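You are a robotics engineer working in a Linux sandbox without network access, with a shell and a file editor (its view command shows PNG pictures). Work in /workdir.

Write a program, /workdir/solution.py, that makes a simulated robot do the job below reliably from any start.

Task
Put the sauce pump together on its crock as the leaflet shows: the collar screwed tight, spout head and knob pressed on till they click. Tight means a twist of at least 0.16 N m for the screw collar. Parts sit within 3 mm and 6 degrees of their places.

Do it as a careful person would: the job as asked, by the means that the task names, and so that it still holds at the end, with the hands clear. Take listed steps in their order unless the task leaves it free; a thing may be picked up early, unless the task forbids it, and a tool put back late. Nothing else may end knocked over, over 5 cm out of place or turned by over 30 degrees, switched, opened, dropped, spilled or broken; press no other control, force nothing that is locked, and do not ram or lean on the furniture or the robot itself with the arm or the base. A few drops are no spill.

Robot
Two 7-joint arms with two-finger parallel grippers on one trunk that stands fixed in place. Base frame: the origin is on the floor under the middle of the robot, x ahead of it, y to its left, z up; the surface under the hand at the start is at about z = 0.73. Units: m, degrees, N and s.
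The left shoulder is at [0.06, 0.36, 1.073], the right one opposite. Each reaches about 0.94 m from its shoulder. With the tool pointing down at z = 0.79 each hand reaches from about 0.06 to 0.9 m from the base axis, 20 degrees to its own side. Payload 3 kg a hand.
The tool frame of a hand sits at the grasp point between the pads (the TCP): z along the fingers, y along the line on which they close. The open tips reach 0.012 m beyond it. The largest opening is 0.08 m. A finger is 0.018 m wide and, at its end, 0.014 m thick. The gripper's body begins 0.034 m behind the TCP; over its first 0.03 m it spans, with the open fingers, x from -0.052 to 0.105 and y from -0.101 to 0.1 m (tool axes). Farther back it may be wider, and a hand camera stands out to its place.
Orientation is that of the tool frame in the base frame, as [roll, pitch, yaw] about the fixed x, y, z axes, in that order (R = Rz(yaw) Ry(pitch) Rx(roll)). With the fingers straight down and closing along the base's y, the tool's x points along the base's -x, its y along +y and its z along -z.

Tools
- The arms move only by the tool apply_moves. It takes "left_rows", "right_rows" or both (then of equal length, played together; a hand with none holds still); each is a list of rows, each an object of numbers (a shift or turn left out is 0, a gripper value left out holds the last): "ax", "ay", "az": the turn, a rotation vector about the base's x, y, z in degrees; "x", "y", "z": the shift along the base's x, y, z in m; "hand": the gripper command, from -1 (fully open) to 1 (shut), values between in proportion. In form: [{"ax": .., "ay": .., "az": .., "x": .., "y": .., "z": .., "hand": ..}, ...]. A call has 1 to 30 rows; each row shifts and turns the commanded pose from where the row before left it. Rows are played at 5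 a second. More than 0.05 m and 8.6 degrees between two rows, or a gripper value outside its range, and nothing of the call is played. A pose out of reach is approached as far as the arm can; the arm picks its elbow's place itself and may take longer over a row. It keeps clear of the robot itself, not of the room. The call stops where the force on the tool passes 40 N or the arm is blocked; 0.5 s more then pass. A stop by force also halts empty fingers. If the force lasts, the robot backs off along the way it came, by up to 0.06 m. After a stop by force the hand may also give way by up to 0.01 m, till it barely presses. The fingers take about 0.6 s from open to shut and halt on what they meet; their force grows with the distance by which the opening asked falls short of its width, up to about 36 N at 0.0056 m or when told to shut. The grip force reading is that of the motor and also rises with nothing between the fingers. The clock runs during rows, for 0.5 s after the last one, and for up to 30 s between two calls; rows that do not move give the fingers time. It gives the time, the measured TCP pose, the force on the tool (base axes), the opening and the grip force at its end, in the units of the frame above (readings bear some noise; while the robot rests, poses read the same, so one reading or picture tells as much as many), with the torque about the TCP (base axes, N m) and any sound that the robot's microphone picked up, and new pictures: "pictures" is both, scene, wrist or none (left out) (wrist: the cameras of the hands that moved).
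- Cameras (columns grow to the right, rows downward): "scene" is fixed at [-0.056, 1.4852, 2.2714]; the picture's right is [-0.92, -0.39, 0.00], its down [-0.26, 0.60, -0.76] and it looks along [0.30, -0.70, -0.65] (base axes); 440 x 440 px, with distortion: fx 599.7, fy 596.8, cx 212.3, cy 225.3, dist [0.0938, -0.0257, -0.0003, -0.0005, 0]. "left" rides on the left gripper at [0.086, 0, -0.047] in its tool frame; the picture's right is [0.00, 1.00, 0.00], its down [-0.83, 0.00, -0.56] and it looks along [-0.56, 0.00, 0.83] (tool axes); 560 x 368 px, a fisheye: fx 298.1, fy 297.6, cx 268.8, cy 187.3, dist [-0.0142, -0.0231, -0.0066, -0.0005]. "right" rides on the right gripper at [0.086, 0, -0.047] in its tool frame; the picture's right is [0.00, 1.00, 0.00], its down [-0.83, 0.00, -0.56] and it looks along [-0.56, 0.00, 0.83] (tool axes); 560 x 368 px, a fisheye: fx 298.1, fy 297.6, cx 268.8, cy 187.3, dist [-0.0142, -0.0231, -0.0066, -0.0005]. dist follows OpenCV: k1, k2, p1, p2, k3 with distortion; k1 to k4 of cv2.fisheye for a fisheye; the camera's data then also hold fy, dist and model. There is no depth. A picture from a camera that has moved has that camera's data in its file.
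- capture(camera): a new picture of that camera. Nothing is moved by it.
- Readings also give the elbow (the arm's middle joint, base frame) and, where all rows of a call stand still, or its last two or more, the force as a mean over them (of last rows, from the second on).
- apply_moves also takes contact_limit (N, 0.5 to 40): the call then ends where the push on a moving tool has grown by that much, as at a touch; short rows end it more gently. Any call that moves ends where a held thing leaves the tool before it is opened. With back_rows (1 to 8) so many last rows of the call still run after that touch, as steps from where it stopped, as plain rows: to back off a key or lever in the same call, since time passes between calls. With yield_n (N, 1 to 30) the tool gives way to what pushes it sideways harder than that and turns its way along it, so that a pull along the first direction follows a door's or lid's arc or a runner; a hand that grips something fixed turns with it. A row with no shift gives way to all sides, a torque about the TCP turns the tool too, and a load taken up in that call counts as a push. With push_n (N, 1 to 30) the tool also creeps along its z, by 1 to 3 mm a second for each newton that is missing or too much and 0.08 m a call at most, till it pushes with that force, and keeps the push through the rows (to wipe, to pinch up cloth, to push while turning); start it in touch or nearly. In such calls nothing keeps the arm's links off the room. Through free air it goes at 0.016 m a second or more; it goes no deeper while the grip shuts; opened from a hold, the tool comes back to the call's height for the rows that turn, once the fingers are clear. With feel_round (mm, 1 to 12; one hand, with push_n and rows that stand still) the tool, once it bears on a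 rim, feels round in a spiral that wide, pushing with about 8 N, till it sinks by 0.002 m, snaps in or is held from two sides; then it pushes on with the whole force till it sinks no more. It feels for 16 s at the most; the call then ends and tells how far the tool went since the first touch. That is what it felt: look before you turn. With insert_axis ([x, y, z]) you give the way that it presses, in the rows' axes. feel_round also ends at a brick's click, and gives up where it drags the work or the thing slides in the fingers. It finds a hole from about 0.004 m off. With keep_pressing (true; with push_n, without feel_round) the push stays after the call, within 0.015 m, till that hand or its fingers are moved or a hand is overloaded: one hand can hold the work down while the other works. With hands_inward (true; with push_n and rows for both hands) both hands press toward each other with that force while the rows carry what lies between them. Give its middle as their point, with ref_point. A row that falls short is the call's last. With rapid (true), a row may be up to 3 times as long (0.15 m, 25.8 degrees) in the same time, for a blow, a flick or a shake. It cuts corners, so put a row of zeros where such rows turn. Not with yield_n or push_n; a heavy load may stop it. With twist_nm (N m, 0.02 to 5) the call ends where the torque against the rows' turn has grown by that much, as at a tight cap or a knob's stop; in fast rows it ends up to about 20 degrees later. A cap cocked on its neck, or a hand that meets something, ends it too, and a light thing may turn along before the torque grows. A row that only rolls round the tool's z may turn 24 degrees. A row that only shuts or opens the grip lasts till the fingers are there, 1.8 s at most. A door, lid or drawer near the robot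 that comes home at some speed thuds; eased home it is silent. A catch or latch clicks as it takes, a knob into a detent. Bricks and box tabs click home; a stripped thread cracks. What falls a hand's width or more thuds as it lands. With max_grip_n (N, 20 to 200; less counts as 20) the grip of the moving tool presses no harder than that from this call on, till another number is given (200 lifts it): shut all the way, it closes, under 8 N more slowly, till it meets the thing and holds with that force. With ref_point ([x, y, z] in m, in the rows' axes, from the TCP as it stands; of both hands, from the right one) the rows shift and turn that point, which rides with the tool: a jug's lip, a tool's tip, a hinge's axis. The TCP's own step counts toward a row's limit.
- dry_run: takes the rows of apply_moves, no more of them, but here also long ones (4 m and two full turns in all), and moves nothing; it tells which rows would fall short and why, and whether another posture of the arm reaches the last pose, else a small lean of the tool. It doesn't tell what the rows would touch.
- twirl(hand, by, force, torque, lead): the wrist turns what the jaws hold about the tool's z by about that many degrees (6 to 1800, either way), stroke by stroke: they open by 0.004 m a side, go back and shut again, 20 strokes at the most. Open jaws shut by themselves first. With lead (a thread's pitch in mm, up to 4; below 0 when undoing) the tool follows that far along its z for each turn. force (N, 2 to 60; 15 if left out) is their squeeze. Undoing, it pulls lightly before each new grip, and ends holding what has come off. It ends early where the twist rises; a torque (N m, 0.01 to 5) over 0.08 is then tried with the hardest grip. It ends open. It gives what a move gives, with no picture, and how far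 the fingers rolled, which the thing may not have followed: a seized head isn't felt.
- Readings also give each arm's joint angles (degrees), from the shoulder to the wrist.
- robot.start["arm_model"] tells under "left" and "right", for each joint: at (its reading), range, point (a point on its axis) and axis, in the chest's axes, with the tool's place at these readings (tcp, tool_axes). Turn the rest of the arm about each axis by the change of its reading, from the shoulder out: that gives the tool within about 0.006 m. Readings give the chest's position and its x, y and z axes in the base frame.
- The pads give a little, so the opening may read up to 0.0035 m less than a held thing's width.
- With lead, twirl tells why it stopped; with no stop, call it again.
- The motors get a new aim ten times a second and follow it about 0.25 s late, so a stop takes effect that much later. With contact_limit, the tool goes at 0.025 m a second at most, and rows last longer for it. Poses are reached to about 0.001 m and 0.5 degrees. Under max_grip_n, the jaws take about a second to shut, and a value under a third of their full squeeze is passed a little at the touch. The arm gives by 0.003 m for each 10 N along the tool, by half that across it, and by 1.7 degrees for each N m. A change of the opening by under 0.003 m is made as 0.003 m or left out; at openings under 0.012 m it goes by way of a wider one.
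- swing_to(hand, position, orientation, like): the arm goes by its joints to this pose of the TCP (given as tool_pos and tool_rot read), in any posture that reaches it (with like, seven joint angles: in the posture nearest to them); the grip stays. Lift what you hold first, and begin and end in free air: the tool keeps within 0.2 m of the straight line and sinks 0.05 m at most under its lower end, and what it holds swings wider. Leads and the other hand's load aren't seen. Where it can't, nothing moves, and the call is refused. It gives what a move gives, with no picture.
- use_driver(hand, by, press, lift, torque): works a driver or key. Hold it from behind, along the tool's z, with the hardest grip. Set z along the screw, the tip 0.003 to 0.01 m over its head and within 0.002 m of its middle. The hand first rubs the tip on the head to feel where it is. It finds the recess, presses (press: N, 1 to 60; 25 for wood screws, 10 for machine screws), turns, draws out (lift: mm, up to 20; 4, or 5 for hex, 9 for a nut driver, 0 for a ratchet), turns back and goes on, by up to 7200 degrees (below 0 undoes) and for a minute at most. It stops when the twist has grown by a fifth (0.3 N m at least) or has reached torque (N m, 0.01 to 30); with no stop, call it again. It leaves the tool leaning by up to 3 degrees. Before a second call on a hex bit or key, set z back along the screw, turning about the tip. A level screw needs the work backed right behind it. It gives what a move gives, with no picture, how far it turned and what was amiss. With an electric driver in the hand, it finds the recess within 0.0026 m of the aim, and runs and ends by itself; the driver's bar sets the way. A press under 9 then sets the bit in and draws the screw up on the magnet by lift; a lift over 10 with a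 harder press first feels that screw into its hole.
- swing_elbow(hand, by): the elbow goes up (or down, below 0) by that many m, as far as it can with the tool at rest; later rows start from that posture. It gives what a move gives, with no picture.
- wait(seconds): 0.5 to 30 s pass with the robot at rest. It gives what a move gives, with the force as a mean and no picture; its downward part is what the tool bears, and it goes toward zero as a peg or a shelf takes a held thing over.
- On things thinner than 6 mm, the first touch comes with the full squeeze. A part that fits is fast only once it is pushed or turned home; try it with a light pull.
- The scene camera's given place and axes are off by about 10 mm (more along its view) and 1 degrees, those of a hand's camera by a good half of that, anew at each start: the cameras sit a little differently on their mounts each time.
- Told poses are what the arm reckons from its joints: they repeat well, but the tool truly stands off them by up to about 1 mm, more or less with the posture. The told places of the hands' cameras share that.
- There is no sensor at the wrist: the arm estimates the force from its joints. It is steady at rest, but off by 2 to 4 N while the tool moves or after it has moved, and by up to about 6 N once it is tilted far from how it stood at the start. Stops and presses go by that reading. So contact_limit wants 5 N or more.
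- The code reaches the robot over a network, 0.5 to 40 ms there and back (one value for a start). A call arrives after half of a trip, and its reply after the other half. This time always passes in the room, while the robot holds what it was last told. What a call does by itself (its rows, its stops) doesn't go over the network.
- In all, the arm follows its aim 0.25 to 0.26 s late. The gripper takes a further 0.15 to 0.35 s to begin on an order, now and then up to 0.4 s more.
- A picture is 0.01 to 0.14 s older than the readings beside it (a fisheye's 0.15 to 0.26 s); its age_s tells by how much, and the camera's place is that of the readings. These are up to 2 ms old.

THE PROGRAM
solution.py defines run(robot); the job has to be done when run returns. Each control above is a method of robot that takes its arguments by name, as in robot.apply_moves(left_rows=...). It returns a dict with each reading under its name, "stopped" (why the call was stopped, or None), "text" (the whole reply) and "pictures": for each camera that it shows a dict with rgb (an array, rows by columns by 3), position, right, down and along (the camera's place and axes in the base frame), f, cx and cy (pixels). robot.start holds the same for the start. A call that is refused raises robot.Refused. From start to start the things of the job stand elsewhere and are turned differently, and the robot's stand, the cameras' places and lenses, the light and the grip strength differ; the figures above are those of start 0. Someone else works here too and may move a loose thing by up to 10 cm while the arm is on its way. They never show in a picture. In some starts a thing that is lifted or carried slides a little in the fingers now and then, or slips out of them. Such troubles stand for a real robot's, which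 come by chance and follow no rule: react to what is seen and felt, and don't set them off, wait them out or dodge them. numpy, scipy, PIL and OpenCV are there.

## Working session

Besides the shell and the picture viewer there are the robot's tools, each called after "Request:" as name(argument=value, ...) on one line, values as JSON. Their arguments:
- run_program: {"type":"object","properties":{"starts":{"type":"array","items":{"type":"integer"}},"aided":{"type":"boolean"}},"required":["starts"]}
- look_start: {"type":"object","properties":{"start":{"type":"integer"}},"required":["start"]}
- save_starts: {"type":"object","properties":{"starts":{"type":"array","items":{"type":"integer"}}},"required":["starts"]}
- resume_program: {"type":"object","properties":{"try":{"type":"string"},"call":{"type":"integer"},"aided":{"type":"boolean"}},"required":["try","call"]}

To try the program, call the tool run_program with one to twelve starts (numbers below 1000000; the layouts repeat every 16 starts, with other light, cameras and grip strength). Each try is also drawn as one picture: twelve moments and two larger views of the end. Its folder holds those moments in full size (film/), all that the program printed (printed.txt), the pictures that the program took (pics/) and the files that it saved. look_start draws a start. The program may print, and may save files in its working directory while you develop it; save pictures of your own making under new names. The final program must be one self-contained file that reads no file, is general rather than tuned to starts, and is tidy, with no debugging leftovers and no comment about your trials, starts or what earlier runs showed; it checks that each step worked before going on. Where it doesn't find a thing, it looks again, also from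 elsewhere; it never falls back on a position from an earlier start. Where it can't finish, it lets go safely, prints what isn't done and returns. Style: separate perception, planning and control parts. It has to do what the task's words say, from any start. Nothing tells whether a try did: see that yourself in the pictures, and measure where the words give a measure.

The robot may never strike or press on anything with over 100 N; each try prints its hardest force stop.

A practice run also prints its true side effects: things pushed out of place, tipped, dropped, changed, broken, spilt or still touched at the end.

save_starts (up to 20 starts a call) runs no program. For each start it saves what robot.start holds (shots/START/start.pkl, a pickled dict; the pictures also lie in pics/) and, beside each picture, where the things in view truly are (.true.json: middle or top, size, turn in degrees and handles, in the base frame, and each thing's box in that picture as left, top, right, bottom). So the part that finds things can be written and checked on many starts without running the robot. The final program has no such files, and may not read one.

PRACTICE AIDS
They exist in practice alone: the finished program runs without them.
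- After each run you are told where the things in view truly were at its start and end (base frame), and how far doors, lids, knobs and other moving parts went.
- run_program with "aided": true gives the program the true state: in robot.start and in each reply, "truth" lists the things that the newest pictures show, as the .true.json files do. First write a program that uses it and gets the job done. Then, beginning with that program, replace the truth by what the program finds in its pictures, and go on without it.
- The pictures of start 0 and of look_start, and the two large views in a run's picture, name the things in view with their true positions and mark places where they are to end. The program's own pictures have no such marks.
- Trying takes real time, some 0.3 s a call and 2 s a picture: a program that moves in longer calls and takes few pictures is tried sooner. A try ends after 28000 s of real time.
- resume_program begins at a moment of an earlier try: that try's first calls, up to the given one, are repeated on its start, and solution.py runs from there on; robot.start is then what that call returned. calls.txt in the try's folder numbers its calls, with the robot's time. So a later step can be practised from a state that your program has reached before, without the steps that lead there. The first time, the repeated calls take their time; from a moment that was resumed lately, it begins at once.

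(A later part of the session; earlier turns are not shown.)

```bash
cd /workdir; cat src/e_plan.py
```

```text
# ======================================================================================
# Planning
# ======================================================================================

@dataclass(frozen=True)
class Step:
    """One step of the leaflet. Heights are those of the part's underside over the crock's."""
    shape: Shape
    guide: Shape    # the fitted part that it goes into or onto
    way: str        # "set", "drop", "screw" or "snap"
    entry: float    # where it comes level with the guide's top
    touch: float    # where it first bears on the pump; for a drop, the height of the finger tips
    seat: float     # where it ends
    width: float    # its width between the fingers
    tips: float     # how far over its underside the finger tips take it
    waist: float = None     # how far from its underside the fingers take it when it has fallen over


STEPS = (
    Step(LID, CROCK, "set", entry=0.105, touch=0.098, seat=0.098, width=0.040, tips=0.012),
    Step(BARREL, LID, "set", entry=0.126, touch=0.016, seat=0.016, width=0.032, tips=0.116, waist=0.091),
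    Step(BALL, BARREL, "drop", entry=0.143, touch=0.145, seat=0.019, width=0.018, tips=0.002),
    Step(SPRING, BARREL, "drop", entry=0.143, touch=0.145, seat=0.040, width=0.025, tips=0.043, waist=0.045),
    Step(PLUNGER, BARREL, "set", entry=0.143, touch=0.100, seat=0.100, width=0.012, tips=0.056, waist=0.065),
    Step(COLLAR, PLUNGER, "screw", entry=0.188, touch=0.121, seat=0.112, width=0.050, tips=0.023),
    Step(HEAD, PLUNGER, "snap", entry=0.188, touch=0.181, seat=0.176, width=0.034, tips=0.005),
    Step(KNOB, HEAD, "snap", entry=0.211, touch=0.203, seat=0.202, width=0.040, tips=0.003),
)
PIN_GRIP = replace(STEPS[-2], width=0.009, tips=0.0275)    # the spout head by its pin, to move it only
THREAD_PITCH = 0.003

SIDES = {"left": 1, "right": -1}
DOWN = np.diag([-1.0, 1.0, -1.0])
CAMERA = np.array([0.086, 0.0, -0.047])
FULL_OPENING, GRASP_SLACK = 0.08, 0.014
WRIST_BACK, WRIST_ASIDE, UPPER_ARM, FOREARM, ARM_RADIUS = 0.207, 0.088, 0.327, 0.392, 0.056
ROLL_RANGE = (-192.0, 102.0)
TILTS = (0, 5, -5, 10, -10, 15, -13, -16, 20, 25, 30, 40)
RAISING_TILTS, STEEPEST = (40, 35, 45), 58    # a fallen part is taken at a slant and set up at the opposite one
HAND_BOXES = (((-0.021, 0.021), (-0.102, 0.102), (-0.070, -0.034)),     # body
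              ((-0.026, 0.026), (-0.102, 0.102), (-0.112, -0.070)),
              ((-0.032, 0.032), (-0.090, 0.090), (-0.160, -0.112)),     # flange
              ((0.070, 0.112), (-0.016, 0.016), (-0.083, -0.034)),      # camera
              ((0.030, 0.070), (-0.008, 0.008), (-0.110, -0.060)),
              ((-0.055, -0.021), (-0.018, 0.018), (-0.112, -0.040)))    # cable


@dataclass(frozen=True)
class Pose:
    """A tool pose with a level closing axis. Yaw isn't wrapped; a tilt over zero raises the camera."""
    pos: np.ndarray
    yaw: float = 0.0
    tilt: float = 0.0

    @property
    def rot(self):
        return turn("ZY", [self.yaw, self.tilt]) @ DOWN

    def shifted(self, shift):
        return replace(self, pos=self.pos + shift)

    def at_height(self, z):
        return self.shifted((z - self.pos[2]) * UP)

    def toward(self, goal, step=0.04):
        """Evenly spaced poses up to a goal, each within a row of the last."""
        shift, yaw, tilt = goal.pos - self.pos, goal.yaw - self.yaw, goal.tilt - self.tilt
        count = int(max(np.linalg.norm(shift) / step, np.hypot(yaw, tilt) / 7.5)) + 1
        return [Pose(self.pos + share * shift, self.yaw + share * yaw, self.tilt + share * tilt)
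                for share in np.arange(1, count + 1) / count]

    def carrying(self, held):
        """Where a body is that has the given pose in the tool frame."""
        return Body(held.shape, self.pos + self.rot @ held.pos, self.rot @ held.rot)


def in_tool(body, pos, rot):
    return Body(body.shape, (body.pos - pos) @ rot, rot.T @ body.rot)


def box_points(boxes, spacing):
    """Points on the faces of boxes."""
    points = []
    for box in boxes:
        sides = [np.linspace(a, b, 2 + int(abs(b - a) / spacing)) for a, b in box]
        grid = np.stack(np.meshgrid(*sides, indexing="ij"), -1)
        outer = np.ones(grid.shape[:3], bool)
        outer[1:-1, 1:-1, 1:-1] = False
        points.append(grid[outer])
    return np.concatenate(points)


PALM, OPEN_FINGERS = box_points(HAND_BOXES, 0.011), box_points(finger_boxes(FULL_OPENING), 1.0)


def shoulder(side):
    return np.array([0.06, 0.36 * SIDES[side], 1.073])


def wrist_roll(side, pose):
    """About the angle that the arm's last joint has at this pose."""
    return SIDES[side] * (pose.yaw - heading(pose.pos - WRIST_BACK * pose.rot[:, 2] - shoulder(side)))


def yaw_for_roll(side, pos, roll):
    return heading(pos - shoulder(side)) + SIDES[side] * roll


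def wrist_centre(side, pose):
    axis = pose.rot[:, 2]
    wrist = pose.pos - WRIST_BACK * axis
    back = shoulder(side) - wrist
    return wrist + WRIST_ASIDE * unit(back - axis * np.dot(back, axis))


def spare_reach(side, pose):
    return UPPER_ARM + FOREARM - np.linalg.norm(wrist_centre(side, pose) - shoulder(side))


def arm_balls(side, pose):
    """Middles of the balls that cover the wrist and the forearm, which bulges toward the other arm."""
    wrist = wrist_centre(side, pose)
    span = min(np.linalg.norm(wrist - shoulder(side)), UPPER_ARM + FOREARM)
    along = unit(wrist - shoulder(side))
    left = unit(np.cross(UP, along))
    ahead = (span ** 2 + UPPER_ARM ** 2 - FOREARM ** 2) / (2 * span)
    elbow = shoulder(side) + ahead * along + np.sqrt(max(UPPER_ARM ** 2 - ahead ** 2, 0.0)) * np.cross(along, left)
    bulge = -0.085 * SIDES[side] * left
    corners = [pose.pos - 0.14 * pose.rot[:, 2], pose.pos - WRIST_BACK * pose.rot[:, 2], wrist, wrist + bulge,
               (wrist + elbow + bulge) / 2, elbow]
    return np.vstack([np.linspace(a, b, 6) for a, b in zip(corners, corners[1:])])


def tip_drop(tilt):
    """How far the finger tips reach below the middle of the pads."""
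    return 0.007 * np.cos(np.radians(tilt)) + 0.009 * abs(np.sin(np.radians(tilt)))


def grasp_pose(step, body, yaw, tilt):
    """The tool pose that takes a part. One that lies sets the yaw, give or take half turns."""
    if body.lies:
        pose = Pose(body.at(step.waist), yaw + wrap(2 * (body.heading - yaw)) / 2, tilt)
        pose = pose.at_height(max(pose.pos[2], TABLE + 0.0015 + tip_drop(tilt)))
    else:
        pose = Pose(body.at(step.tips + tip_drop(tilt)), yaw, tilt)
    return pose.shifted(-pose.rot @ PAD_MIDDLE)


def upright_tilt(held):
    """The tilt of the tool that brings a held part upright."""
    axis = DOWN @ held.axis
    return float(-np.degrees(np.arctan2(axis[0], axis[2])))


def holding_pose(held, goal, yaw):
    """The tool pose with this yaw that holds a part at a goal's place and lean."""
    upright = upright_tilt(held)
    pose = Pose(goal.pos, yaw, upright - np.copysign(goal.lean, upright))
    return pose.shifted(-pose.rot @ held.pos)


def release_height(step, held):
    """How high over the crock's underside the held part's is when it is let go or first bears."""
    if step.way != "drop":
        return step.touch
    pose = Pose(held.pos, 0.0, upright_tilt(held))
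    return step.touch + (pose.rot @ (held.pos - PAD_MIDDLE))[2] + tip_drop(pose.tilt)


@dataclass
class Transfer:
    """How to take a part and where to bring it: onto the pump, or to a better spot on the table."""
    grip: Step
    side: str
    grasp: Pose
    place: Pose
    cost: float
    spot: Body = None


def cheapest(transfers):
    return min(filter(None, transfers), key=lambda transfer: transfer.cost, default=None)


class Planner:
    """Chooses arms and tool poses by a cost that counts tilt, narrow gaps and a stretched arm."""
    AWKWARD, ASKEW = 60, 15

    def __init__(self, scene):
        self.scene = scene
        self.shunned = []   # (side, pose, extra cost) of poses that turned out badly

    # ---- reach and room

    def travel_height(self, pose, held=None):
        """The height at which the tool and what it holds pass over everything."""
        tallest = max([TABLE + BARREL.height] + [body.top for body in self.scene.bodies()])
        points = [PALM, OPEN_FINGERS] + ([held.surface()] if held else [])
        return tallest + 0.025 - (np.vstack(points) @ pose.rot[2]).min()

    def over(self, pose, held=None):
        return pose.at_height(max(pose.pos[2], self.travel_height(pose, held)))

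    def route(self, side, start, goal, held):
        """Poses on the way between two, clear over everything and drawn in where the arm would be too short."""
        poses = [self.over(pose, held) for pose in start.toward(goal, 0.036)[:-1]]
        inward = [unit((shoulder(side) - pose.pos) * [1, 1, 0]) for pose in poses]
        return [pose.shifted(1.2 * max(0.01 - spare_reach(side, pose), 0.0) * way) for pose, way in zip(poses, inward)]

    def strain(self, side, pose, height):
        """The cost of reaching a pose and the place over it at the given height."""
        spare = min(spare_reach(side, pose), spare_reach(side, pose.at_height(height)))
        roll = wrist_roll(side, pose)
        if (spare < 0.005 or not ROLL_RANGE[0] <= roll <= ROLL_RANGE[1] or abs(pose.tilt) > STEEPEST
                or SIDES[side] * pose.pos[1] < -0.25):
            return np.inf
        shun = sum(cost for arm, bad, cost in self.shunned if arm == side and abs(pose.tilt - bad.tilt) < 4
                   and abs(pose.yaw - bad.yaw) < 12 and np.hypot(*(pose.pos - bad.pos)[:2]) < 0.02)
        return 25000 * max(0.035 - spare, 0.0) ** 2 + 0.02 * abs(roll + 30) + shun

    def crowding(self, side, pose, grip, solids, part):
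        """The cost of the hand's and the arm's nearness to the solids, the table, the clutter and the part."""
        def fingers(opening, spacing):
            return pose.pos + box_points(finger_boxes(opening), spacing) @ pose.rot.T

        palm, own = pose.pos + PALM @ pose.rot.T, columns([] if part.lies else [part])
        hand = np.vstack([palm, fingers(grip.width + GRASP_SLACK, 0.005)])
        near = solids[np.hypot(*(solids[:, :2] - pose.pos[:2]).T) < solids[:, 2] + 0.2]
        room = min(gap(hand, near).min(), gap(arm_balls(side, pose), solids).min() - ARM_RADIUS,
                   palm[:, 2].min() - TABLE, gap(palm, own).min() + 0.005)
        if part.shape.spout and grip is not PIN_GRIP:
            jaws = np.vstack([fingers(grip.width - 0.002, 0.003), fingers(grip.width + GRASP_SLACK, 0.003)])
            room = min(room, 2 * gap(jaws, own[np.hypot(*(own[:, :2] - part.pos[:2]).T) > 0.01]).min())
        if room < 0.003:
            return np.inf
        edge, depth = self.scene.clutter.nearness(hand)
        return 2e5 * max(0.016 - room, 0.0) ** 2 + min(2e5 * max(0.012 - edge, 0.0) ** 2, 100) + 1000 * depth

    # ---- grasping and placing

    def grasps(self, grip, body, favoured, tilts=TILTS):
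        """Ways to take a part that are in reach and clear, as (cost, side, pose), tilt by tilt."""
        solids = columns(self.scene.bodies(without=body.shape))
        for tilt in tilts:
            height, found = self.travel_height(Pose(body.pos, 0.0, tilt)) + grip.tips, []
            for side, roll in itertools.product(SIDES, np.arange(ROLL_RANGE[0] + 2, ROLL_RANGE[1], 140 if body.lies else 3)):
                pose = grasp_pose(grip, body, yaw_for_roll(side, body.pos, roll), tilt)
                cost = self.strain(side, pose, height)
                if np.isfinite(cost):
                    cost += self.crowding(side, pose, grip, solids, body) + abs(tilt - tilts[0]) + 4 * (side != favoured)
                    found.append((cost, side, pose))
            yield sorted((grasp for grasp in found if np.isfinite(grasp[0])), key=lambda grasp: grasp[0])

    def placing(self, side, grip, held, goal, askew=np.inf):
        """The best pose to hold a part at a goal, with its cost; missing the goal's heading costs as given."""
        solids = columns(self.scene.bodies(without=held.shape))
        solids = solids[(np.hypot(*(solids[:, :2] - goal.pos[:2]).T) > 0.006) | (solids[:, 2] > goal.shape.radius + 0.02)]
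        yaws = [(yaw_for_roll(side, goal.pos, roll), 0.0) for roll in np.arange(ROLL_RANGE[0] + 10, ROLL_RANGE[1], 15)]
        if held.shape.spout or goal.lies:
            aligned = wrap(goal.heading - holding_pose(held, goal, 0.0).carrying(held).heading)
            yaws = [(aligned + turns, 0.0) for turns in (-360, 0, 360)] + [(yaw, askew) for yaw, _ in yaws]
        poses = [(holding_pose(held, goal, yaw), extra) for yaw, extra in yaws]
        height, best = self.travel_height(poses[0][0], held), (np.inf, None)
        for cost, pose in sorted(((self.strain(side, pose, height) + extra, pose) for pose, extra in poses), key=first):
            if cost < best[0]:
                best = min(best, (cost + self.crowding(side, pose, grip, solids, pose.carrying(held)), pose), key=first)
        return best

    def fitting_goal(self, step, held):
        """Where on the pump the held part is to be let go or to bear."""
        pos = self.scene.fitted(step.guide).pos * [1, 1, 0] + (TABLE + release_height(step, held)) * UP
        return Body(step.shape, pos, turn("z", self.scene.label))

    def fitting(self, side, step, held):
        """The best pose to hold a part on the pump, with its cost. A spout can be turned afterwards."""
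        return self.placing(side, step, held, self.fitting_goal(step, held), self.ASKEW)

    def direct(self, step, body, favoured):
        """The best way to bring a part onto the pump in one grasp, or None."""
        if body.lies and step.touch + step.waist < step.entry + 0.015:
            return None
        best, placings, tilts = None, {}, RAISING_TILTS if body.lies else TILTS
        for tilt, grasps in zip(tilts, self.grasps(step, body, favoured, tilts)):
            for cost, side, pose in grasps:
                if best and cost >= best.cost:
                    break
                key = (side, pose.tilt, pose.yaw if step.shape.spout or body.lies else 0)
                if key not in placings:
                    placings[key] = self.fitting(side, step, in_tool(body, pose.pos, pose.rot))
                more, place = placings[key]
                best = cheapest([best, place and Transfer(step, side, pose, place, cost + more)])
            if best and best.cost <= abs(tilt - tilts[0]) + 5:
                break
        return best

    def free_spots(self, shape, lying=False):
        """Roomy places on the table near the middle of the work area, the best first."""
        spots, solids = table_grid(((0.50, 0.76), (-0.24, 0.25)), 0.02).reshape(-1, 3), columns(self.scene.bodies(without=shape))
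        room = np.minimum(gap(spots, solids), self.scene.clutter.lookup(self.scene.clutter.room, spots))
        merit = np.minimum(room, 0.11) - 0.15 * np.hypot(spots[:, 0] - 0.6, spots[:, 1])
        for i in np.argsort(-merit)[:32:2]:
            for degrees in (180, 150, -150) if lying else range(0, 360, 45) if shape.spout else [0]:
                spot = on_table(shape, spots[i], degrees, lying)
                foot = spot.surface()
                if min(gap(foot, solids).min(), self.scene.clutter.lookup(self.scene.clutter.room, foot).min()) > 0.025:
                    yield spot

    def setting_aside(self, side, grip, held):
        """A free spot for the held part and the pose that puts it there, or None."""
        for lying in (False, True) if held.shape.fallen else [False]:
            options = [(*self.placing(side, grip, held, spot), spot) for spot in itertools.islice(self.free_spots(held.shape, lying), 16)]
            _, place, spot = min(options, key=first, default=(np.inf, None, None))
            if place:
                return spot, place
        return None

    def foresee(self, step):
        """A planner for the scene as it will be at a later step."""
        later = copy.copy(self)
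        scene = later.scene = copy.copy(self.scene)
        scene.pump, scene.loose = list(scene.pump), dict(scene.loose)
        for earlier in STEPS[:STEPS.index(step)]:
            if scene.loose.pop(earlier.shape, None):
                scene.pump.append(Body(earlier.shape, scene.pump[0].pos + earlier.seat * UP, turn("z", scene.label)))
        return later

    def by_way_of_table(self, step, favoured, lying=False):
        """The best way to move a part now to a spot from where it can go on in its turn, or None."""
        body, later, best = self.scene.loose[step.shape], self.foresee(step), None
        tilts = RAISING_TILTS if body.lies and not lying else TILTS[:5] if lying else TILTS
        grasps = [(cost + 15 * (grip is PIN_GRIP), grip, side, pose)
                  for grip in ([step, PIN_GRIP] if step.shape.spout else [step])
                  for found in self.grasps(grip, body, favoured, tilts) for cost, side, pose in found[:3]]
        grasps = sorted(grasps, key=first)[:6]
        for spot in itertools.islice(self.free_spots(step.shape, lying), 12) if grasps else ():
            later.scene.loose[step.shape] = spot
            onward = later.direct(step, spot, favoured) or lying and later.by_way_of_table(step, favoured)
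            for cost, grip, side, pose in grasps if onward else ():
                more, place = self.placing(side, grip, in_tool(body, pose.pos, pose.rot), spot)
                best = cheapest([best, place and Transfer(grip, side, pose, place, cost + more + onward.cost + 15, spot)])
            if best and best.cost < grasps[0][0] + self.AWKWARD * (1.0 if lying else 0.65):
                break
        return best

    def transfer(self, step, favoured, relay=True):
        """The way to get a part onto the pump in its turn: directly, or first to a better spot. None if there is none."""
        body = self.scene.loose[step.shape]
        best = self.foresee(step).direct(step, body, favoured)
        for lying in (False, True) if body.lies else [False]:
            if not best or relay and best.cost > self.AWKWARD:
                best = cheapest([best, self.by_way_of_table(step, favoured, lying)])
        return best

    # ---- working on the pump

    def turning(self, step, twist, favoured):
        """A grasp on the pump's top part, as (side, pose, twist), with as much of the twist as the wrist allows."""
        body = self.scene.fitted(step.shape)
        for share in (1.0, 0.5, 0.25):
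            for _, side, pose in itertools.chain.from_iterable(self.grasps(step, body, favoured)):
                on_the_way = pose.toward(grasp_pose(step, body, pose.yaw + share * twist, pose.tilt))
                if all(np.isfinite(self.strain(side, later, self.travel_height(pose))) for later in on_the_way):
                    return side, pose, share * twist
        return None

    def screwing(self):
        """The arm that best reaches the collar from straight above, or None."""
        collar = self.scene.fitted(COLLAR)
        poses = {side: Pose(collar.at(0.04), yaw_for_roll(side, collar.pos, -30)) for side in SIDES}
        costs = {side: self.strain(side, pose, self.travel_height(pose)) for side, pose in poses.items()}
        side = min(costs, key=costs.get)
        return side if np.isfinite(costs[side]) else None

    def looking(self, point, azimuths, sides, distance, held=None, tilts=(0, 15, -15)):
        """The arm and pose to look at a point from about one of the given azimuths and a distance, or None."""
        options, heights = [], {tilt: self.travel_height(Pose(point, 0.0, tilt), held) for tilt in tilts}
        for side, azimuth, swerve, tilt, nearer in itertools.product(
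                sides, azimuths, (0, 20, -20, 45, -45, 90, -90, 135, -135), tilts, (0.0, min(distance, 0.04))):
            yaw = yaw_for_roll(side, point, -45)
            pose = Pose(point, yaw + wrap(azimuth + swerve - 180 - yaw), tilt)
            pose = pose.shifted(-pose.rot @ CAMERA - (distance - nearer) * turn("z", pose.yaw)[:, 0])
            pose = pose.at_height(max(heights[tilt], point[2] + 0.04))
            cost = self.strain(side, pose, pose.pos[2]) + abs(swerve) / 2 + abs(tilt) + 200 * nearer
            if np.isfinite(cost):
                depth = self.scene.clutter.nearness(pose.pos + PALM @ pose.rot.T)[1]
                options.append((cost + 1000 * depth, side, pose))
        return min(options, key=first)[1:] if options else None
```

```bash
cd /workdir; cat src/f_ctrl.py; cat src/y_dev.py
```

```text
# ======================================================================================
# Control
# ======================================================================================

class Setback(Exception):
    """Something went otherwise than planned."""


class Moved(Setback):
    """A thing isn't where it was."""


class Arm:
    """One arm with its gripper and wrist camera."""

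    def __init__(self, robot, side):
        self.robot, self.side, self.mount = robot, side, Mount()
        self.held = None    # the part between the fingers, in the tool frame
        self.grip, self.held_width, self.held_looks = None, 0.0, None
        self.sounds = []
        self.read(robot.start)

    def read(self, reply):
        def get(name):
            return np.array(reply[f"{self.side}_{name}"])

        self.pos, self.rot = get("tool_pos"), Rotation.from_euler("xyz", get("tool_rot"), degrees=True).as_matrix()
        self.force, self.torque, self.opening = get("force"), get("ft_torque"), float(get("grip_width"))
        self.roll, self.reply = get("joint angles")[6], reply
        self.sounds += [line for line in reply.get("text", "").splitlines() if line.startswith("heard")]

    @property
    def pose(self):
        level, about = self.rot @ DOWN, yaw_for_roll(self.side, self.pos, self.roll)
        tilt = np.degrees(np.arctan2(-level[2, 0], level[2, 2]))
        return Pose(self.pos, about + wrap(heading(level[:, 1]) - 90 - about), tilt)

    @property
    def load(self):
        """Where the held part is, or None."""
        return self.held and Body(self.held.shape, self.pos + self.rot @ self.held.pos, self.rot @ self.held.rot)

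    def heard(self, *sounds):
        return any(sound in line for line in self.sounds for sound in sounds)

    def play(self, rows, **options):
        """Plays rows; tells whether they all ran. Raises if the held part is lost on the way."""
        for first in range(0, len(rows), 30):
            self.read(self.robot.apply_moves(**{f"{self.side}_rows": rows[first:first + 30]}, **options))
            if self.held and (self.opening < self.held_width - 0.005 or "left the tool" in str(self.reply["stopped"])):
                trace("SLIP", self.load.pos, self.opening, self.held_width)  # DEV
                name, self.held = self.held.shape.name, None
                raise Setback(f"the {name} slipped out of the fingers")
            if self.reply["stopped"]:
                return False
        return True

    def move(self, goal, step=0.04, opening=None, **options):
        """Goes straight to a pose; tells whether nothing stopped it. Empty fingers take the opening."""
        start, rot = self.pose, self.rot
        shift, yaw, tilt = goal.pos - start.pos, goal.yaw - start.yaw, goal.tilt - start.tilt
        count = int(max(np.linalg.norm(shift) / step, np.hypot(yaw, tilt) / 7.5)) + 1
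        rows = []
        for share in np.arange(1, count + 1) / count:
            before, rot = rot, Pose(start.pos, start.yaw + share * yaw, start.tilt + share * tilt).rot
            values = np.r_[shift / count, Rotation.from_matrix(rot @ before.T).as_rotvec(degrees=True)]
            rows.append(dict(zip(("x", "y", "z", "ax", "ay", "az"), map(float, values))))
        if opening is not None and not self.held:
            rows[0]["hand"] = 1 - 2 * opening / FULL_OPENING
        return self.play(rows, **options)

    def go(self, goal, step=0.04, **options):
        """Goes to a pose through what should be free air."""
        for _ in range(3):
            if not self.move(goal, step, **options):
                raise Setback(f"the {self.side} arm was stopped: {self.reply['stopped']}")
            if np.linalg.norm(self.pos - goal.pos) < 0.003 and abs(self.pose.yaw - goal.yaw) < 2:
                return
        raise Setback(f"the {self.side} arm doesn't reach {goal.pos.round(3)}")

    def rest(self, rows=2, **options):
        self.play([{"x": 0.0}] * rows, **options)

    def shut(self):
        self.play([{"hand": 1.0}])

    def open(self, opening):
        self.held = None
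        self.play([{"hand": 1 - 2 * min(opening, FULL_OPENING) / FULL_OPENING}])

    def hold(self, body, grip):
        """Notes that the fingers have closed on a part, and how it looks there."""
        self.held, self.grip, self.held_width = in_tool(body, self.pos, self.rot), grip, self.opening
        self.held_looks = portrait(body, self.look())

    def look(self):
        self.rest(pictures="wrist")
        note_view(self)  # DEV
        return View(self.reply["pictures"][self.side], self.mount, self.pos, self.rot, self.opening, self.load)


class Job:
    """Carries out the leaflet's steps, checking each, and starts a step anew after a setback."""
    STATIONS = ((0.52, 0.24, 0, 10), (0.72, 0.14, 0, 0), (0.66, 0.26, -90, 0),
                (0.76, 0.24, -150, 0), (0.52, 0.0, 0, 10), (0.66, 0.02, 80, 0))
    RETAKES = ((0.0, 0.0, 0, WORK_AREA), (-0.04, 0.04, 20, WORK_AREA), (-0.06, 0.14, -20, WIDE_AREA))
    PROBES = np.array([(0, 0), (0, 0), (1, 0), (-1, 0), (0, 1), (0, -1), (2, 0), (-2, 0)]) * 0.0013
    OVERHEAD = 1.0
    TRIES = 5

    def __init__(self, robot):
        self.arms = {side: Arm(robot, side) for side in SIDES}
        self.arm = self.arms["right"]
        self.scene = Scene()
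        self.planner = Planner(self.scene)
        self.todo = list(STEPS)
        self.handled = None     # the part last touched, till it is known to be on the pump

    # ---- getting about

    def rise(self, least=0.0):
        pose = self.arm.pose
        height = max(self.planner.travel_height(pose, self.arm.held), least)
        if pose.pos[2] < height - 0.003:
            self.arm.move(pose.at_height(min(pose.pos[2] + 0.02, height)), step=0.01)
            self.arm.move(pose.at_height(height))

    def travel(self, goal, opening=None):
        """Brings the tool over a pose, clear of everything on the way."""
        height = max(self.planner.travel_height(goal, self.arm.held), goal.pos[2])
        self.rise()
        self.arm.go(goal.at_height(height), opening=opening)

    def park(self):
        self.rise(self.OVERHEAD - 0.02)
        self.arm.go(Pose(np.array([0.38, 0.48 * SIDES[self.arm.side], 1.08])), opening=FULL_OPENING)

    def use(self, side):
        if side != self.arm.side:
            self.park()
            self.arm = self.arms[side]
        return self.arm

    @property
    def holder(self):
        return next((arm for arm in self.arms.values() if arm.held), None)

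    # ---- looking

    def look_at(self, point, azimuths, distance=0.12, sides=None):
        way = self.planner.looking(point, azimuths, sides or [self.arm.side], distance)
        if way is None:
            raise Setback(f"no camera gets a view of {point.round(3)}")
        self.use(way[0])
        self.travel(way[1], opening=FULL_OPENING)
        return self.arm.look()

    def overview(self, ahead, aside, swerve):
        """Pictures of the whole table from both cameras."""
        views = []
        for side in sorted(SIDES, key=lambda side: side == self.arm.side):
            self.use(side)
            for x, y, yaw, tilt in self.STATIONS:
                station = np.array([x + ahead, SIDES[side] * (y + aside), self.OVERHEAD])
                self.travel(Pose(station, SIDES[side] * (yaw + swerve), tilt), FULL_OPENING)
                views.append(self.arm.look())
        return views

    def survey(self):
        """Finds the pump and the parts still to be fitted, looking again from other places if one is missing."""
        for *offsets, area in self.RETAKES:
            shapes = [step.shape for step in self.todo if not self.scene.has(step.shape)
                      and not (self.holder and self.holder.held.shape is step.shape)]
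            complete = self.scene.take_stock(self.overview(*offsets), shapes, area, self.handled)
            for body in self.scene.bodies(): compare("survey", body)  # DEV
            missing = [shape for shape in shapes if shape not in self.scene.loose]
            if complete:
                return
        raise Setback(f"the {(missing or [CROCK])[0].name} is nowhere to be seen")

    def check_loose(self, shape, views):
        """Measures a loose part in the newest picture, and in all of them if they agree."""
        before, others = self.scene.loose[shape], self.scene.bodies(without=shape)
        score, body = measure_resting(before, views[-1:], others)
        compare(f"rest {score:.2f}", body)  # DEV
        if score < PRESENT - 0.05:
            raise Moved(f"the {shape.name} isn't where it was")
        if len(views) > 1 and np.linalg.norm(body.pos - before.pos) < 0.004:
            body = measure_resting(body, views, others)[1]
            compare(f"  both", body)  # DEV
        self.scene.loose[shape] = body.shifted((before.pos - body.pos) * UP)
        return self.scene.loose[shape]

    def check_pump(self, views):
        score = self.scene.measure_pump(views)
        compare(f"pump {score:.2f}", self.scene.pump[-1])  # DEV
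        if score < PRESENT:
            raise Moved("the crock isn't where it was")

    def check_held(self, view, doubt=0.001):
        """Measures the held part and takes that over if its underside or its lean has changed beyond doubt."""
        arm = self.arm
        score, body = measure_held(arm.load, arm.held_looks, view)
        held = in_tool(body, arm.pos, arm.rot)
        slid, swung = held.pos - arm.held.pos, upright_tilt(held) - upright_tilt(arm.held)
        compare(f"  held {score:.2f} d {(slid * 1000).round(1)} swing {swung:.1f} nominal", arm.load)  # DEV
        if score < PRESENT - 0.15:
            raise Setback(f"the {body.shape.name} doesn't sit in the fingers as it should")
        if abs(slid[0]) > doubt or abs(slid[2]) > 1.5 * doubt or abs(swung) > 1500 * doubt:
            arm.held = held
            compare("  ADOPTED", arm.load)  # DEV

    def read_label(self):
        """Looks at the crock's label from both sides and measures its heading."""
        views = []
        for aside in (35, -35, 125, -125):
            views.append(self.look_at(self.scene.pump[0].pos, [self.scene.label + aside], 0.18, SIDES))
            self.check_pump(views[-1:])
            label, clarity = find_label(self.scene.pump[0], views, self.scene.loose.values())
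            trace("  label", label, round(clarity, 2), truth_label())  # DEV
            if len(views) > 1 and clarity > 0.4:
                self.scene.label = label
                return
        raise Setback("the crock's label can't be made out")

    # ---- taking and putting down

    def take(self, transfer):
        """Measures a part from two sides, grasps it and lifts it."""
        grip, shape, yaw, tilt = transfer.grip, transfer.grip.shape, transfer.grasp.yaw, transfer.grasp.tilt
        trace("TAKE", shape.name, transfer.side, round(yaw), tilt, round(transfer.cost), transfer.spot and transfer.spot.pos)  # DEV
        arm = self.use(transfer.side)
        views = [self.look_at(self.scene.loose[shape].middle, (yaw + 90, yaw - 90), distance=0.10)]
        body = self.check_loose(shape, views)
        grasp = grasp_pose(grip, body, yaw, tilt)
        over = body.top - grasp.pos[2] + PAD_MIDDLE[2] + tip_drop(tilt)
        self.travel(grasp, opening=grip.width + GRASP_SLACK)
        arm.go(grasp.shifted((over + 0.025) * UP), step=0.015)
        views.append(arm.look())
        body = self.check_loose(shape, views)
        grasp, self.handled = grasp_pose(grip, body, yaw, tilt), shape
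        for height in (over + 0.006, 0.004, 0.0):
            arm.go(grasp.shifted(height * UP), step=0.004, contact_limit=9)
        arm.shut()
        trace("  grip", arm.opening, (arm.pos - grasp.pos).round(4) * 1000)  # DEV
        if abs(arm.opening - grip.width + 0.001) > 0.003:
            raise Setback(f"the fingers closed to {arm.opening:.4f} m on the {shape.name}")
        across = arm.rot[:, 1]
        del self.scene.loose[shape]
        arm.hold(body.shifted(across * np.dot(arm.pos - body.middle, across)), grip)
        self.rise()

    def put_down(self, spot, place):
        """Stands the held part on a free spot of the table."""
        arm = self.arm
        self.travel(place)
        self.check_held(arm.look())
        pose = holding_pose(arm.held, spot, place.yaw)
        arm.go(pose.shifted(0.025 * UP), step=0.02)
        arm.move(pose.shifted(-0.003 * UP), step=0.002, contact_limit=7)
        self.scene.loose[spot.shape] = spot
        arm.open(arm.grip.width + GRASP_SLACK)
        self.rise()

    def bring_into_reach(self, step):
        """Moves a part to a better spot if it couldn't well go onto the pump from where it is."""
        transfer = self.planner.transfer(step, self.arm.side)
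        if transfer and transfer.spot:
            self.take(transfer)
            self.put_down(transfer.spot, transfer.place)

    def fetch(self, step):
        """Takes the step's part. Awkward parts are moved first, while the pump is still low."""
        for later in self.todo[1:] if step.shape is PLUNGER else ():
            self.bring_into_reach(later)
        self.bring_into_reach(step)
        transfer = self.planner.direct(step, self.scene.loose[step.shape], self.arm.side)
        if transfer is None:
            raise Setback(f"there is no clear way to take the {step.shape.name}")
        self.take(transfer)

    # ---- fitting

    def over_pump(self, step, yaw, height, offset=(0.0, 0.0)):
        """The tool pose that holds the part over its guide, with its underside at this height."""
        goal = self.planner.fitting_goal(step, self.arm.pose, self.arm.held)
        goal = goal.shifted(turn("z", yaw) @ [*offset, TABLE + height - goal.pos[2]])
        return holding_pose(self.arm.held, goal, yaw)

    def sight(self, doubt=0.001):
        view = self.arm.look()
        self.check_held(view, doubt)
        self.check_pump([view])

    def insert(self, step):
        """Lowers the held part into or onto the pump, probing round about if it catches on a rim."""
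        arm = self.arm
        place = self.planner.fitting(arm.side, step, arm.held)
        if place is None:
            raise Setback(f"the {arm.side} arm can't bring the {step.shape.name} onto the pump")
        self.travel(place)
        self.sight()
        for attempt, offset in enumerate(self.PROBES):
            arm.go(self.over_pump(step, place.yaw, step.entry + 0.012), step=0.01)
            self.sight(0.0 if attempt else 0.001)
            arm.sounds.clear()
            for height in (0.006, 0.002):
                arm.move(self.over_pump(step, place.yaw, step.entry + height, offset), step=0.003, contact_limit=8)
            depth = release_height(step, arm.pose, arm.held)
            goal = self.over_pump(step, place.yaw, depth - (0.0 if step.way == "drop" else 0.003), offset)
            trace("  aim", ((arm.pos - goal.pos) * 1000).round(1))  # DEV
            if arm.pos[2] - goal.pos[2] < 0.02 or arm.move(goal.shifted(0.012 * UP), step=0.004, contact_limit=8):
                arm.move(goal, step=0.002, contact_limit=8)
            short = arm.load.pos[2] - TABLE - depth
            trace("  short", round(short * 1000, 1), arm.force, bool(arm.reply["stopped"]))  # DEV
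            compare("  at", arm.load)  # DEV
            if short < 0.003 and (step.way != "snap" or self.snap(step)):
                return
            arm.move(arm.pose.at_height(self.over_pump(step, place.yaw, step.entry + 0.012).pos[2]), step=0.01)
        raise Setback(f"the {step.shape.name} doesn't go onto the {step.guide.name}")

    def snap(self, step):
        """Presses the held part down till it clicks, then eases the push; tells whether it went home."""
        arm, pressed = self.arm, 0.0
        rest, start, seat = arm.force, arm.pos[2], TABLE + step.seat
        while not arm.heard("snap", "click") and pressed < 0.018 and arm.load.pos[2] > seat - 0.004:
            push = arm.force - rest
            if push[2] > 30 or np.hypot(*push[:2]) > 12:
                break
            arm.play([{"z": -0.001}])
            pressed += 0.001
        trace("  snap", arm.sounds, round(pressed, 3), round(start - arm.pos[2], 4), round(arm.load.pos[2] - seat, 4), rest, arm.force)  # DEV
        arm.play([{"z": float(pressed - (start - arm.pos[2])) / 4}] * 4)
        return arm.heard("snap", "click")

    def release(self, step):
        """Lets the part go where it is, and notes it on the pump unless it falls out of sight."""
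        arm, body = self.arm, self.arm.load
        arm.open(step.width + 0.010)
        trace("  released", arm.sounds)  # DEV
        self.rise()
        if step.way != "drop":
            height = TABLE + (step.touch if step.way == "screw" else step.seat)
            self.scene.pump.append(Body(step.shape, body.pos * [1, 1, 0] + height * UP, turn("z", self.scene.label)))
            self.rise()
        arm.open(FULL_OPENING)
        view = arm.look()
        self.check_pump([view])
        if step.way != "drop":  # DEV
            body = self.scene.pump[-1].shifted(0.0); self.scene.pump[-1], old = body, self.scene.pump[-1]  # DEV
            score = self.scene.measure_height(body, [view]); self.scene.pump[-1] = old  # DEV
            compare(f"  seated {score:.2f}", body)  # DEV
        orbit(self, step)  # DEV

    def screw(self, step):
        """Screws the collar down stroke by stroke, pressing so that the lid doesn't turn along, till it's tight."""
        side = self.planner.screwing(self.scene.fitted(COLLAR))
        if side is None:
            raise Setback("no arm reaches the collar from above")
        arm, opening, grip_height = self.use(side), step.width + GRASP_SLACK, None
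        for _ in range(9):
            centre = self.scene.fitted(COLLAR).pos
            yaw = max(yaw_for_roll(side, centre, roll) for roll in (-150, 90))
            self.travel(Pose(centre, yaw), opening=opening)
            self.follow_collar(step)
            rod_top = self.scene.fitted(COLLAR).pos * [1, 1, 0] + (TABLE + step.entry) * UP
            palm_on_rod = Pose(rod_top - 0.034 * UP, yaw)
            arm.go(palm_on_rod.shifted(0.02 * UP), step=0.015)
            arm.go(palm_on_rod.shifted(0.008 * UP), step=0.004)
            if grip_height is None:
                arm.move(palm_on_rod.shifted(-0.004 * UP), step=0.001, contact_limit=6)
                grip_height = arm.pos[2] + 0.002
            arm.move(palm_on_rod.at_height(grip_height), step=0.002)
            arm.shut()
            if abs(arm.opening - step.width) > 0.004:
                raise Setback("the fingers missed the collar")
            turned, tight = self.stroke()
            collar = self.scene.fitted(COLLAR)
            collar.pos[2] = max(collar.pos[2] - PITCH * turned / 360, TABLE + step.seat)
            arm.rest(5, push_n=1, keep_pressing=True)
            arm.open(opening)
            self.rise()
            if tight:
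                self.follow_collar(step)
                return
        raise Setback("the collar doesn't come tight")

    def stroke(self):
        """Turns the gripped collar by up to two thirds of a turn; gives the angle and whether it came tight."""
        arm, twists = self.arm, []
        arm.rest(5, push_n=20, keep_pressing=True)
        z0, t0, yaws = arm.pos[2], arm.torque[2], [true_yaws()]  # DEV
        for _ in range(16):
            arm.play([{"az": -7.5}] * 2, push_n=20, keep_pressing=True)
            twists.append(arm.torque[2])
            yaws.append(true_yaws())  # DEV
            if len(twists) >= 3 and np.mean(twists[-3:]) > 0.3:
                break
        trace("  stroke", z0, arm.pos[2], arm.opening, round(t0, 2), " ".join(f"{t * 100:.0f}" for t in twists))  # DEV
        trace("    yaws collar, lid, crock", *(" ".join(f"{a:.0f}" for a in row) + " |" for row in wrap(np.diff(yaws, axis=0).T)))  # DEV
        return 15 * len(twists), np.mean(twists[-3:]) > 0.3

    def follow_collar(self, step):
        """Measures the pump anew; gives how high the collar is over its seat."""
        views = [self.arm.look()]
        self.check_pump(views)
        self.scene.measure_height(self.scene.fitted(COLLAR), views)
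        compare("  collar", self.scene.fitted(COLLAR))  # DEV
        trace("  collar at", round((self.scene.fitted(COLLAR).pos[2] - TABLE - 0.112) * 1000, 1))  # DEV
        return self.scene.fitted(COLLAR).pos[2] - TABLE - step.seat

    # ---- the whole job

    def carry_out(self, step):
        if not self.scene.has(step.shape):
            if step.shape is HEAD:
                self.read_label()
            if self.holder:
                self.use(self.holder.side)
            else:
                self.fetch(step)
            self.insert(step)
            self.release(step)
        self.handled = None
        if step.way == "screw":
            self.screw(step)

    def recover(self, setback):
        """Gets clear and takes stock anew. A held part goes back onto the table unless only the scene changed."""
        if not self.arm.held:
            self.arm.open(self.arm.opening + 0.010)
        self.rise(self.OVERHEAD - 0.02)
        self.survey()
        arm = self.holder
        if arm and not (isinstance(setback, Moved) and arm.grip is self.todo[0]):
            self.use(arm.side)
            self.put_down(*self.planner.setting_aside(arm.side, arm.grip, arm.held))

    def run(self):
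        """Does the steps in order; gives what stood in the way, if anything."""
        setback, setbacks = None, 0
        while self.todo and setbacks < self.TRIES:
            try:
                if setback or not self.scene.pump:
                    self.recover(setback)
                setback = None
                self.carry_out(self.todo[0])
                self.todo.pop(0)
                setbacks = 0
            except (Setback, self.arm.robot.Refused) as error:
                print("Setback:", error)
                trace("SETBACK", error)  # DEV
                setback, setbacks = error, setbacks + 1
                self.arm.rest(5, pictures="both")  # DEV
                show_truth()  # DEV
        return setback


def run(robot):
    robot = recorded(robot)  # DEV
    job = Job(robot)
    setback = job.run()
    job.park()
    if setback:
        print("Not done:", ", ".join(step.shape.name for step in job.todo), f"({setback})")


import pickle, time
TRUTH, LOG, LAST, FIRST = {}, [], {}, {}
TRUE_NAMES = {'sauce crock': CROCK, 'crock lid': LID, 'pump barrel': BARREL, 'valve ball': BALL, 'pump spring': SPRING, 'pump plunger': PLUNGER, 'screw collar': COLLAR, 'spout head': HEAD, 'push knob': KNOB}
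def trace(*a):
    with open('trace.txt', 'a') as f: print(*a, file=f)
class recorded:
    def __init__(s, robot):
        s.robot, s.start, s.n, s.Refused = robot, robot.start, 0, robot.Refused
        s.note(robot.start)
    def note(s, r):
        names = [t['name'] for t in r.get('truth') or []]
        for t in r.get('truth') or []:
            if t['name'] in TRUE_NAMES:
                sh = TRUE_NAMES[t['name']]
                TRUTH[sh] = t; FIRST.setdefault(sh, t)
            if names.count(t['name']) > 1 or t['name'] in ('tier spacer', 'leaflet'): continue
            p = LAST.get(t['name'])
            if p and np.hypot(*np.subtract(p['centre'], t['centre'])[:2]) > 0.004 and abs(t['foot_top_z'][0] - TABLE) < .003 and abs(p['foot_top_z'][0] - TABLE) < .003:
                trace('   MOVED', t['name'], p['centre'], '->', t['centre'], 'yaw', p['yaw'], t['yaw'], 'call', s.n, 'tcps', r['left_tool_pos'], r['right_tool_pos'])
            LAST[t['name']] = t
        with open('truths.pkl', 'ab') as f:
            pickle.dump((s.n, {k: v for k, v in r.items() if k not in ('pictures', 'arm_model')}), f)
        return r
    def __getattr__(s, name):
        def call(**k):
            r = getattr(s.robot, name)(**k); s.n += 1
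            for l in r['text'].split('\n'):
                if not l.startswith(('time_s', 'left_', 'right_', 'chest')) and 'joints allow' not in l and 'changed by as much' not in l and 'picture' not in l and l.strip():
                    trace(f'   >> call {s.n} t={r.get("time_s")}', l[:160])
            LOG.append(s.n)
            return s.note(r)
        return call
def note_view(arm):
    with open('views.pkl', 'ab') as f:
        pickle.dump(dict(call=len(LOG), arm=arm.side, pic=arm.reply['pictures'][arm.side], pos=arm.pos, rot=arm.rot, width=arm.opening, truth=arm.reply.get('truth'),
                         mount=dict(arm.mount.__dict__), held=arm.held and (arm.held.shape.name, arm.held.pos, arm.held.rot)), f)
def truth_label():
    return TRUTH and wrap(TRUTH[CROCK]['yaw'] - 90)
def true_yaws():
    return [TRUTH[s]['yaw'] if s in TRUTH else 0 for s in (COLLAR, LID, CROCK)]
def compare(tag, body):
    t = TRUTH.get(body.shape)
    if t is None:
        return trace('  ', tag, body.shape.name[:6], body.pos.round(4), f'lean {body.lean:.0f}', f'#{len(LOG)}')
    p = np.array([*t['centre'][:2], t['foot_top_z'][0]]); extra = ''; q = body.middle; q[2] = body.pos[2]
    if body.lies: p, q = np.array(t['centre']), body.middle
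    if body.shape.spout:
        p -= 0.0325 * turn('z', t['yaw'] - 90)[:, 0]; extra = f"spin {wrap(heading(body.rot[:, 0]) - t['yaw'] + 90):.1f}"
    if t['tilt']: extra += f" TILT {t['tilt']}"
    trace('  ', tag, body.shape.name[:6], 'err', ((q - p) * 1000).round(1), extra, f'#{len(LOG)}')
def show_truth():
    for sh, t in TRUTH.items():
        f = FIRST.get(sh)
        if f and (f['centre'] != t['centre'] or t['tilt']): trace('   TRUTH', sh.name, f['centre'], '->', t['centre'], 'tilt', t['tilt'], 'yaw', t['yaw'])
def orbit(job, step):
    if step.way != 'drop': return
    c = job.scene.pump[-1].pos
    for roll in (-30, -90, 30, -150, 90):
        pose = Pose(c, yaw_for_roll(job.arm.side, c, roll), 18)
        pose = pose.shifted(-(pose.rot @ [0.086, 0, -0.047]) * [1, 1, 0])
        if spare_reach(job.arm.side, pose.at_height(.92)) < .02: continue
        job.travel(pose); job.arm.look(); trace('  bore view', len(LOG))
        return
```

```bash
cd /workdir; cat dev/ed.py; grep -n "dry_run" -r dev/*.py runs/*/printed.txt 2>/dev/null | head; ls runs | tail -12; cat dev/t13.py; grep -rn "every row is in reach" runs/*/printed.txt | head -3 | cut -c1-600
```

```text
def sub(f,a,b):
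    f='/workdir/src/'+f; s=open(f).read(); assert s.count(a)==1,(f,a,s.count(a)); open(f,'w').write(s.replace(a,b))
def between(f,a,b,new):
    f='/workdir/src/'+f; s=open(f).read(); assert s.count(a)==1,(a,s.count(a)); i=s.index(a); j=s.index(b,i) if b else len(s); open(f,'w').write(s[:i]+new+s[j:])
dev/e3.py:17:    r=robot.dry_run(left_rows=[{'x':0.1,'y':-0.1},{'x':0.3},{'z':0.1}])
dev/e3.py:19:    r=robot.dry_run(left_rows=[{'x':0.05,'y':-0.1},{'az':100}])
015_start7
015_start8
015_start9
016_start24
016_start28
017_start24
017_start28
018_start0
018_start1
018_start6
019_start6
020_start6
from lib import *
for f in SURV[int(sys.argv[1])::2]:
    V,M,T,B,d=stock(f); S=Scene(); S.pump=[B['crock']]; S.loose={b.shape:b for n,b in B.items() if n!='crock'}; S.clutter=Clutter(V,S.bodies()); P=Planner(S)
    S.label=label=heading(T['crock'].rot[:,0]); side='left'; out=f.split('/')[-2][4:]; t0=time.time()
    show=lambda st,t:f" | {st.shape.name[:4]} "+('NONE' if t is None else f"{t.side[0]}{t.grasp.tilt:+.0f} c{t.cost:.0f}{' RELAY' if t.spot else ''}{' pin' if t.grip is PIN_GRIP else ''}")
    for i,st in enumerate(STEPS):
        if st.shape is PLUNGER:
            for l in STEPS[i+1:]:
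                t=P.transfer(l,side)
                if t is None or t.spot: out+=show(l,t)+' early'
                if t and t.spot: S.loose[l.shape]=t.spot
        for k in range(2):
            t=P.transfer(st,side); out+=show(st,t)
            if t is None or not t.spot: break
            S.loose[st.shape]=t.spot
        if t: side=t.side
        del S.loose[st.shape]
        if st.way!='drop': S.pump.append(Body(st.shape,S.pump[0].pos+st.seat*UP,turn('z',label)))
    print(out,round(time.time()-t0),flush=True)
runs/004_start13/printed.txt:14:{'stopped': None, 'text': 'every row is in reach', 'every row is in reach': ''}
```

```bash
cd /workdir; cat dev/lib.py; cat dev/t24.py
```

```text
import sys,glob,pickle,time,os
import numpy as np, cv2
ns={'__name__':'sol'}
import types
mod=types.ModuleType('sol'); sys.modules['sol']=mod
src=''.join(open(f).read() for f in sorted(glob.glob('/workdir/src/[a-y]_*.py')))
open('/tmp/sol_cat.py','w').write(src)
exec(compile(src,'/tmp/sol_cat.py','exec'),mod.__dict__)
globals().update({k:v for k,v in mod.__dict__.items() if not k.startswith('__')})
NAMES={'sauce crock':CROCK,'crock lid':LID,'pump barrel':BARREL,'valve ball':BALL,'pump spring':SPRING,'pump plunger':PLUNGER,'screw collar':COLLAR,'spout head':HEAD,'push knob':KNOB}
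def true_body(t):
    s=NAMES[t['name']]; p=np.array([*t['centre'][:2],t['foot_top_z'][0]]); R=turn('z',t['yaw']-90)
    if s is HEAD: p-=0.0325*R[:,0]
    return Body(s,p,R)
def rotm(r): return Rotation.from_euler('xyz',r,degrees=True).as_matrix()
def survey(f):
    d=pickle.load(open(f,'rb')); M={'left':Mount(),'right':Mount()}
    V=[View(v['pic'],M[v['arm']],np.array(v['pos']),rotm(v['rot']),v['width']) for v in d['views']]
    T={NAMES[t['name']].name:true_body(t) for t in d['truth'] if t['name'] in NAMES}
    return V,M,T,d
SURV=sorted(glob.glob('/workdir/runs/01[45]_*/survey.pkl'),key=lambda f:int(f.split('start')[1].split('/')[0]))
def draw(view,bodies,S=1,crop=None,col=(0,0,255),apart=3):
    im=cv2.resize(np.clip(view.rgb,0,255).astype('u1')[...,::-1],None,fx=S,fy=S,interpolation=cv2.INTER_CUBIC)
    m=cv2.resize(view.usable,None,fx=S,fy=S,interpolation=cv2.INTER_NEAREST); e=cv2.morphologyEx(m,cv2.MORPH_GRADIENT,np.ones((2,2)))>0; im[e]=(255,128,0)
    for b in bodies:
        for u in view.edges_of(b,apart,hiders=bodies)[1]:
            x,y=((u+.5)*S).astype(int)
            if 0<=x<im.shape[1] and 0<=y<im.shape[0]: im[y:y+1+(S>2),x:x+1+(S>2)]=col
    if crop is not None:
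        x0,y0,x1,y1=[int(c*S) for c in crop]; im=cv2.copyMakeBorder(im,600,600,600,600,0)[y0+600:y1+600,x0+600:x1+600]
    return np.ascontiguousarray(im[::-1,::-1])
def sheet(ims,cols,out='/workdir/view/a.png'):
    ims=list(ims)
    while len(ims)%cols: ims.append(np.zeros_like(ims[0]))
    cv2.imwrite(out,np.vstack([np.hstack(ims[i:i+cols]) for i in range(0,len(ims),cols)]))
BYNAME={s.name:s for s in SHAPES+(CROCK,)}
def stock(f):
    V,M,T,d=survey(f); m,b=pickle.load(open(f.replace('survey.pkl','stock.pkl'),'rb'))
    for k in M: M[k].__dict__.update(m[k])
    for v in V: v.update()
    return V,M,T,{n:Body(BYNAME[n],*x) for n,x in b.items()},d
def zoom(v,b,bodies,S=4,half=40):
    c=v.project(b.at(b.shape.height/2)); return draw(v,bodies,S,(int(c[0])-half,int(c[1])-half,int(c[0])+half,int(c[1])+half))
def inview(v,b):
    c=v.project(b.at(b.shape.height/2)); return 30<c[0]<530 and 20<c[1]<320 and v.usable[int(c[1]),int(c[0])]

def run_views(folder):
    out=[]
    with open(glob.glob(f'/workdir/runs/{folder}*')[0]+'/views.pkl','rb') as f:
        while True:
            try: d=pickle.load(f)
            except EOFError: break
            out.append(d)
    return out
def mkview(d,load=True):
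    m=Mount(); m.__dict__.update(d['mount']); h=d["held"]; return View(d["pic"],m,d["pos"],d["rot"],d["width"],Body(BYNAME[h[0]],d["pos"]+d["rot"]@h[1],d["rot"]@h[2]) if h and load else None)
def truths(d): return {NAMES[t['name']]:t for t in d['truth'] or [] if t['name'] in NAMES}
from lib import *
COIL=Shape('coil',tubes=((0.0,0.0123,0.0595,0.060),))
for run in sys.argv[1:]:
    for d in run_views(run)[12:]:
        T=truths(d)
        if CROCK not in T or d['held']: continue
        c=true_body(T[CROCK]); v=mkview(d)
        if np.hypot(*(c.pos-v.eye)[:2])>0.015 or d['pos'][2]>.99: continue
        on=[s.shape for s in STEPS if s.shape in T and np.hypot(*(true_body(T[s.shape]).pos-c.pos)[:2])<0.005]
        if PLUNGER in on or BARREL not in on: continue
        S=Scene(); S.pump=[c]+[Body(s.shape,c.pos+s.seat*UP) for s in STEPS[:2]]
        s0=S.measure_pump([v]); out=f"{run} {d['call']} pump {s0:.2f}"
        for sh,h,real in ((BALL,.019,BALL),(COIL,.04,SPRING)):
            b=Body(sh,S.pump[-1].pos*[1,1,0]+(TABLE+h)*UP); sft=best_shift(b,[v],S.pump,0.002,0.0005); b=b.shifted(sft)
            out+=f" | {sh.name} {'IN ' if real in on else 'out'} {(sft*1e3)[:2].round(1)} match {match(b,[v],hiders=S.pump)[0]:.2f} q {quality(b,[v],S.pump):.2f}"
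        print(out,flush=True)
```

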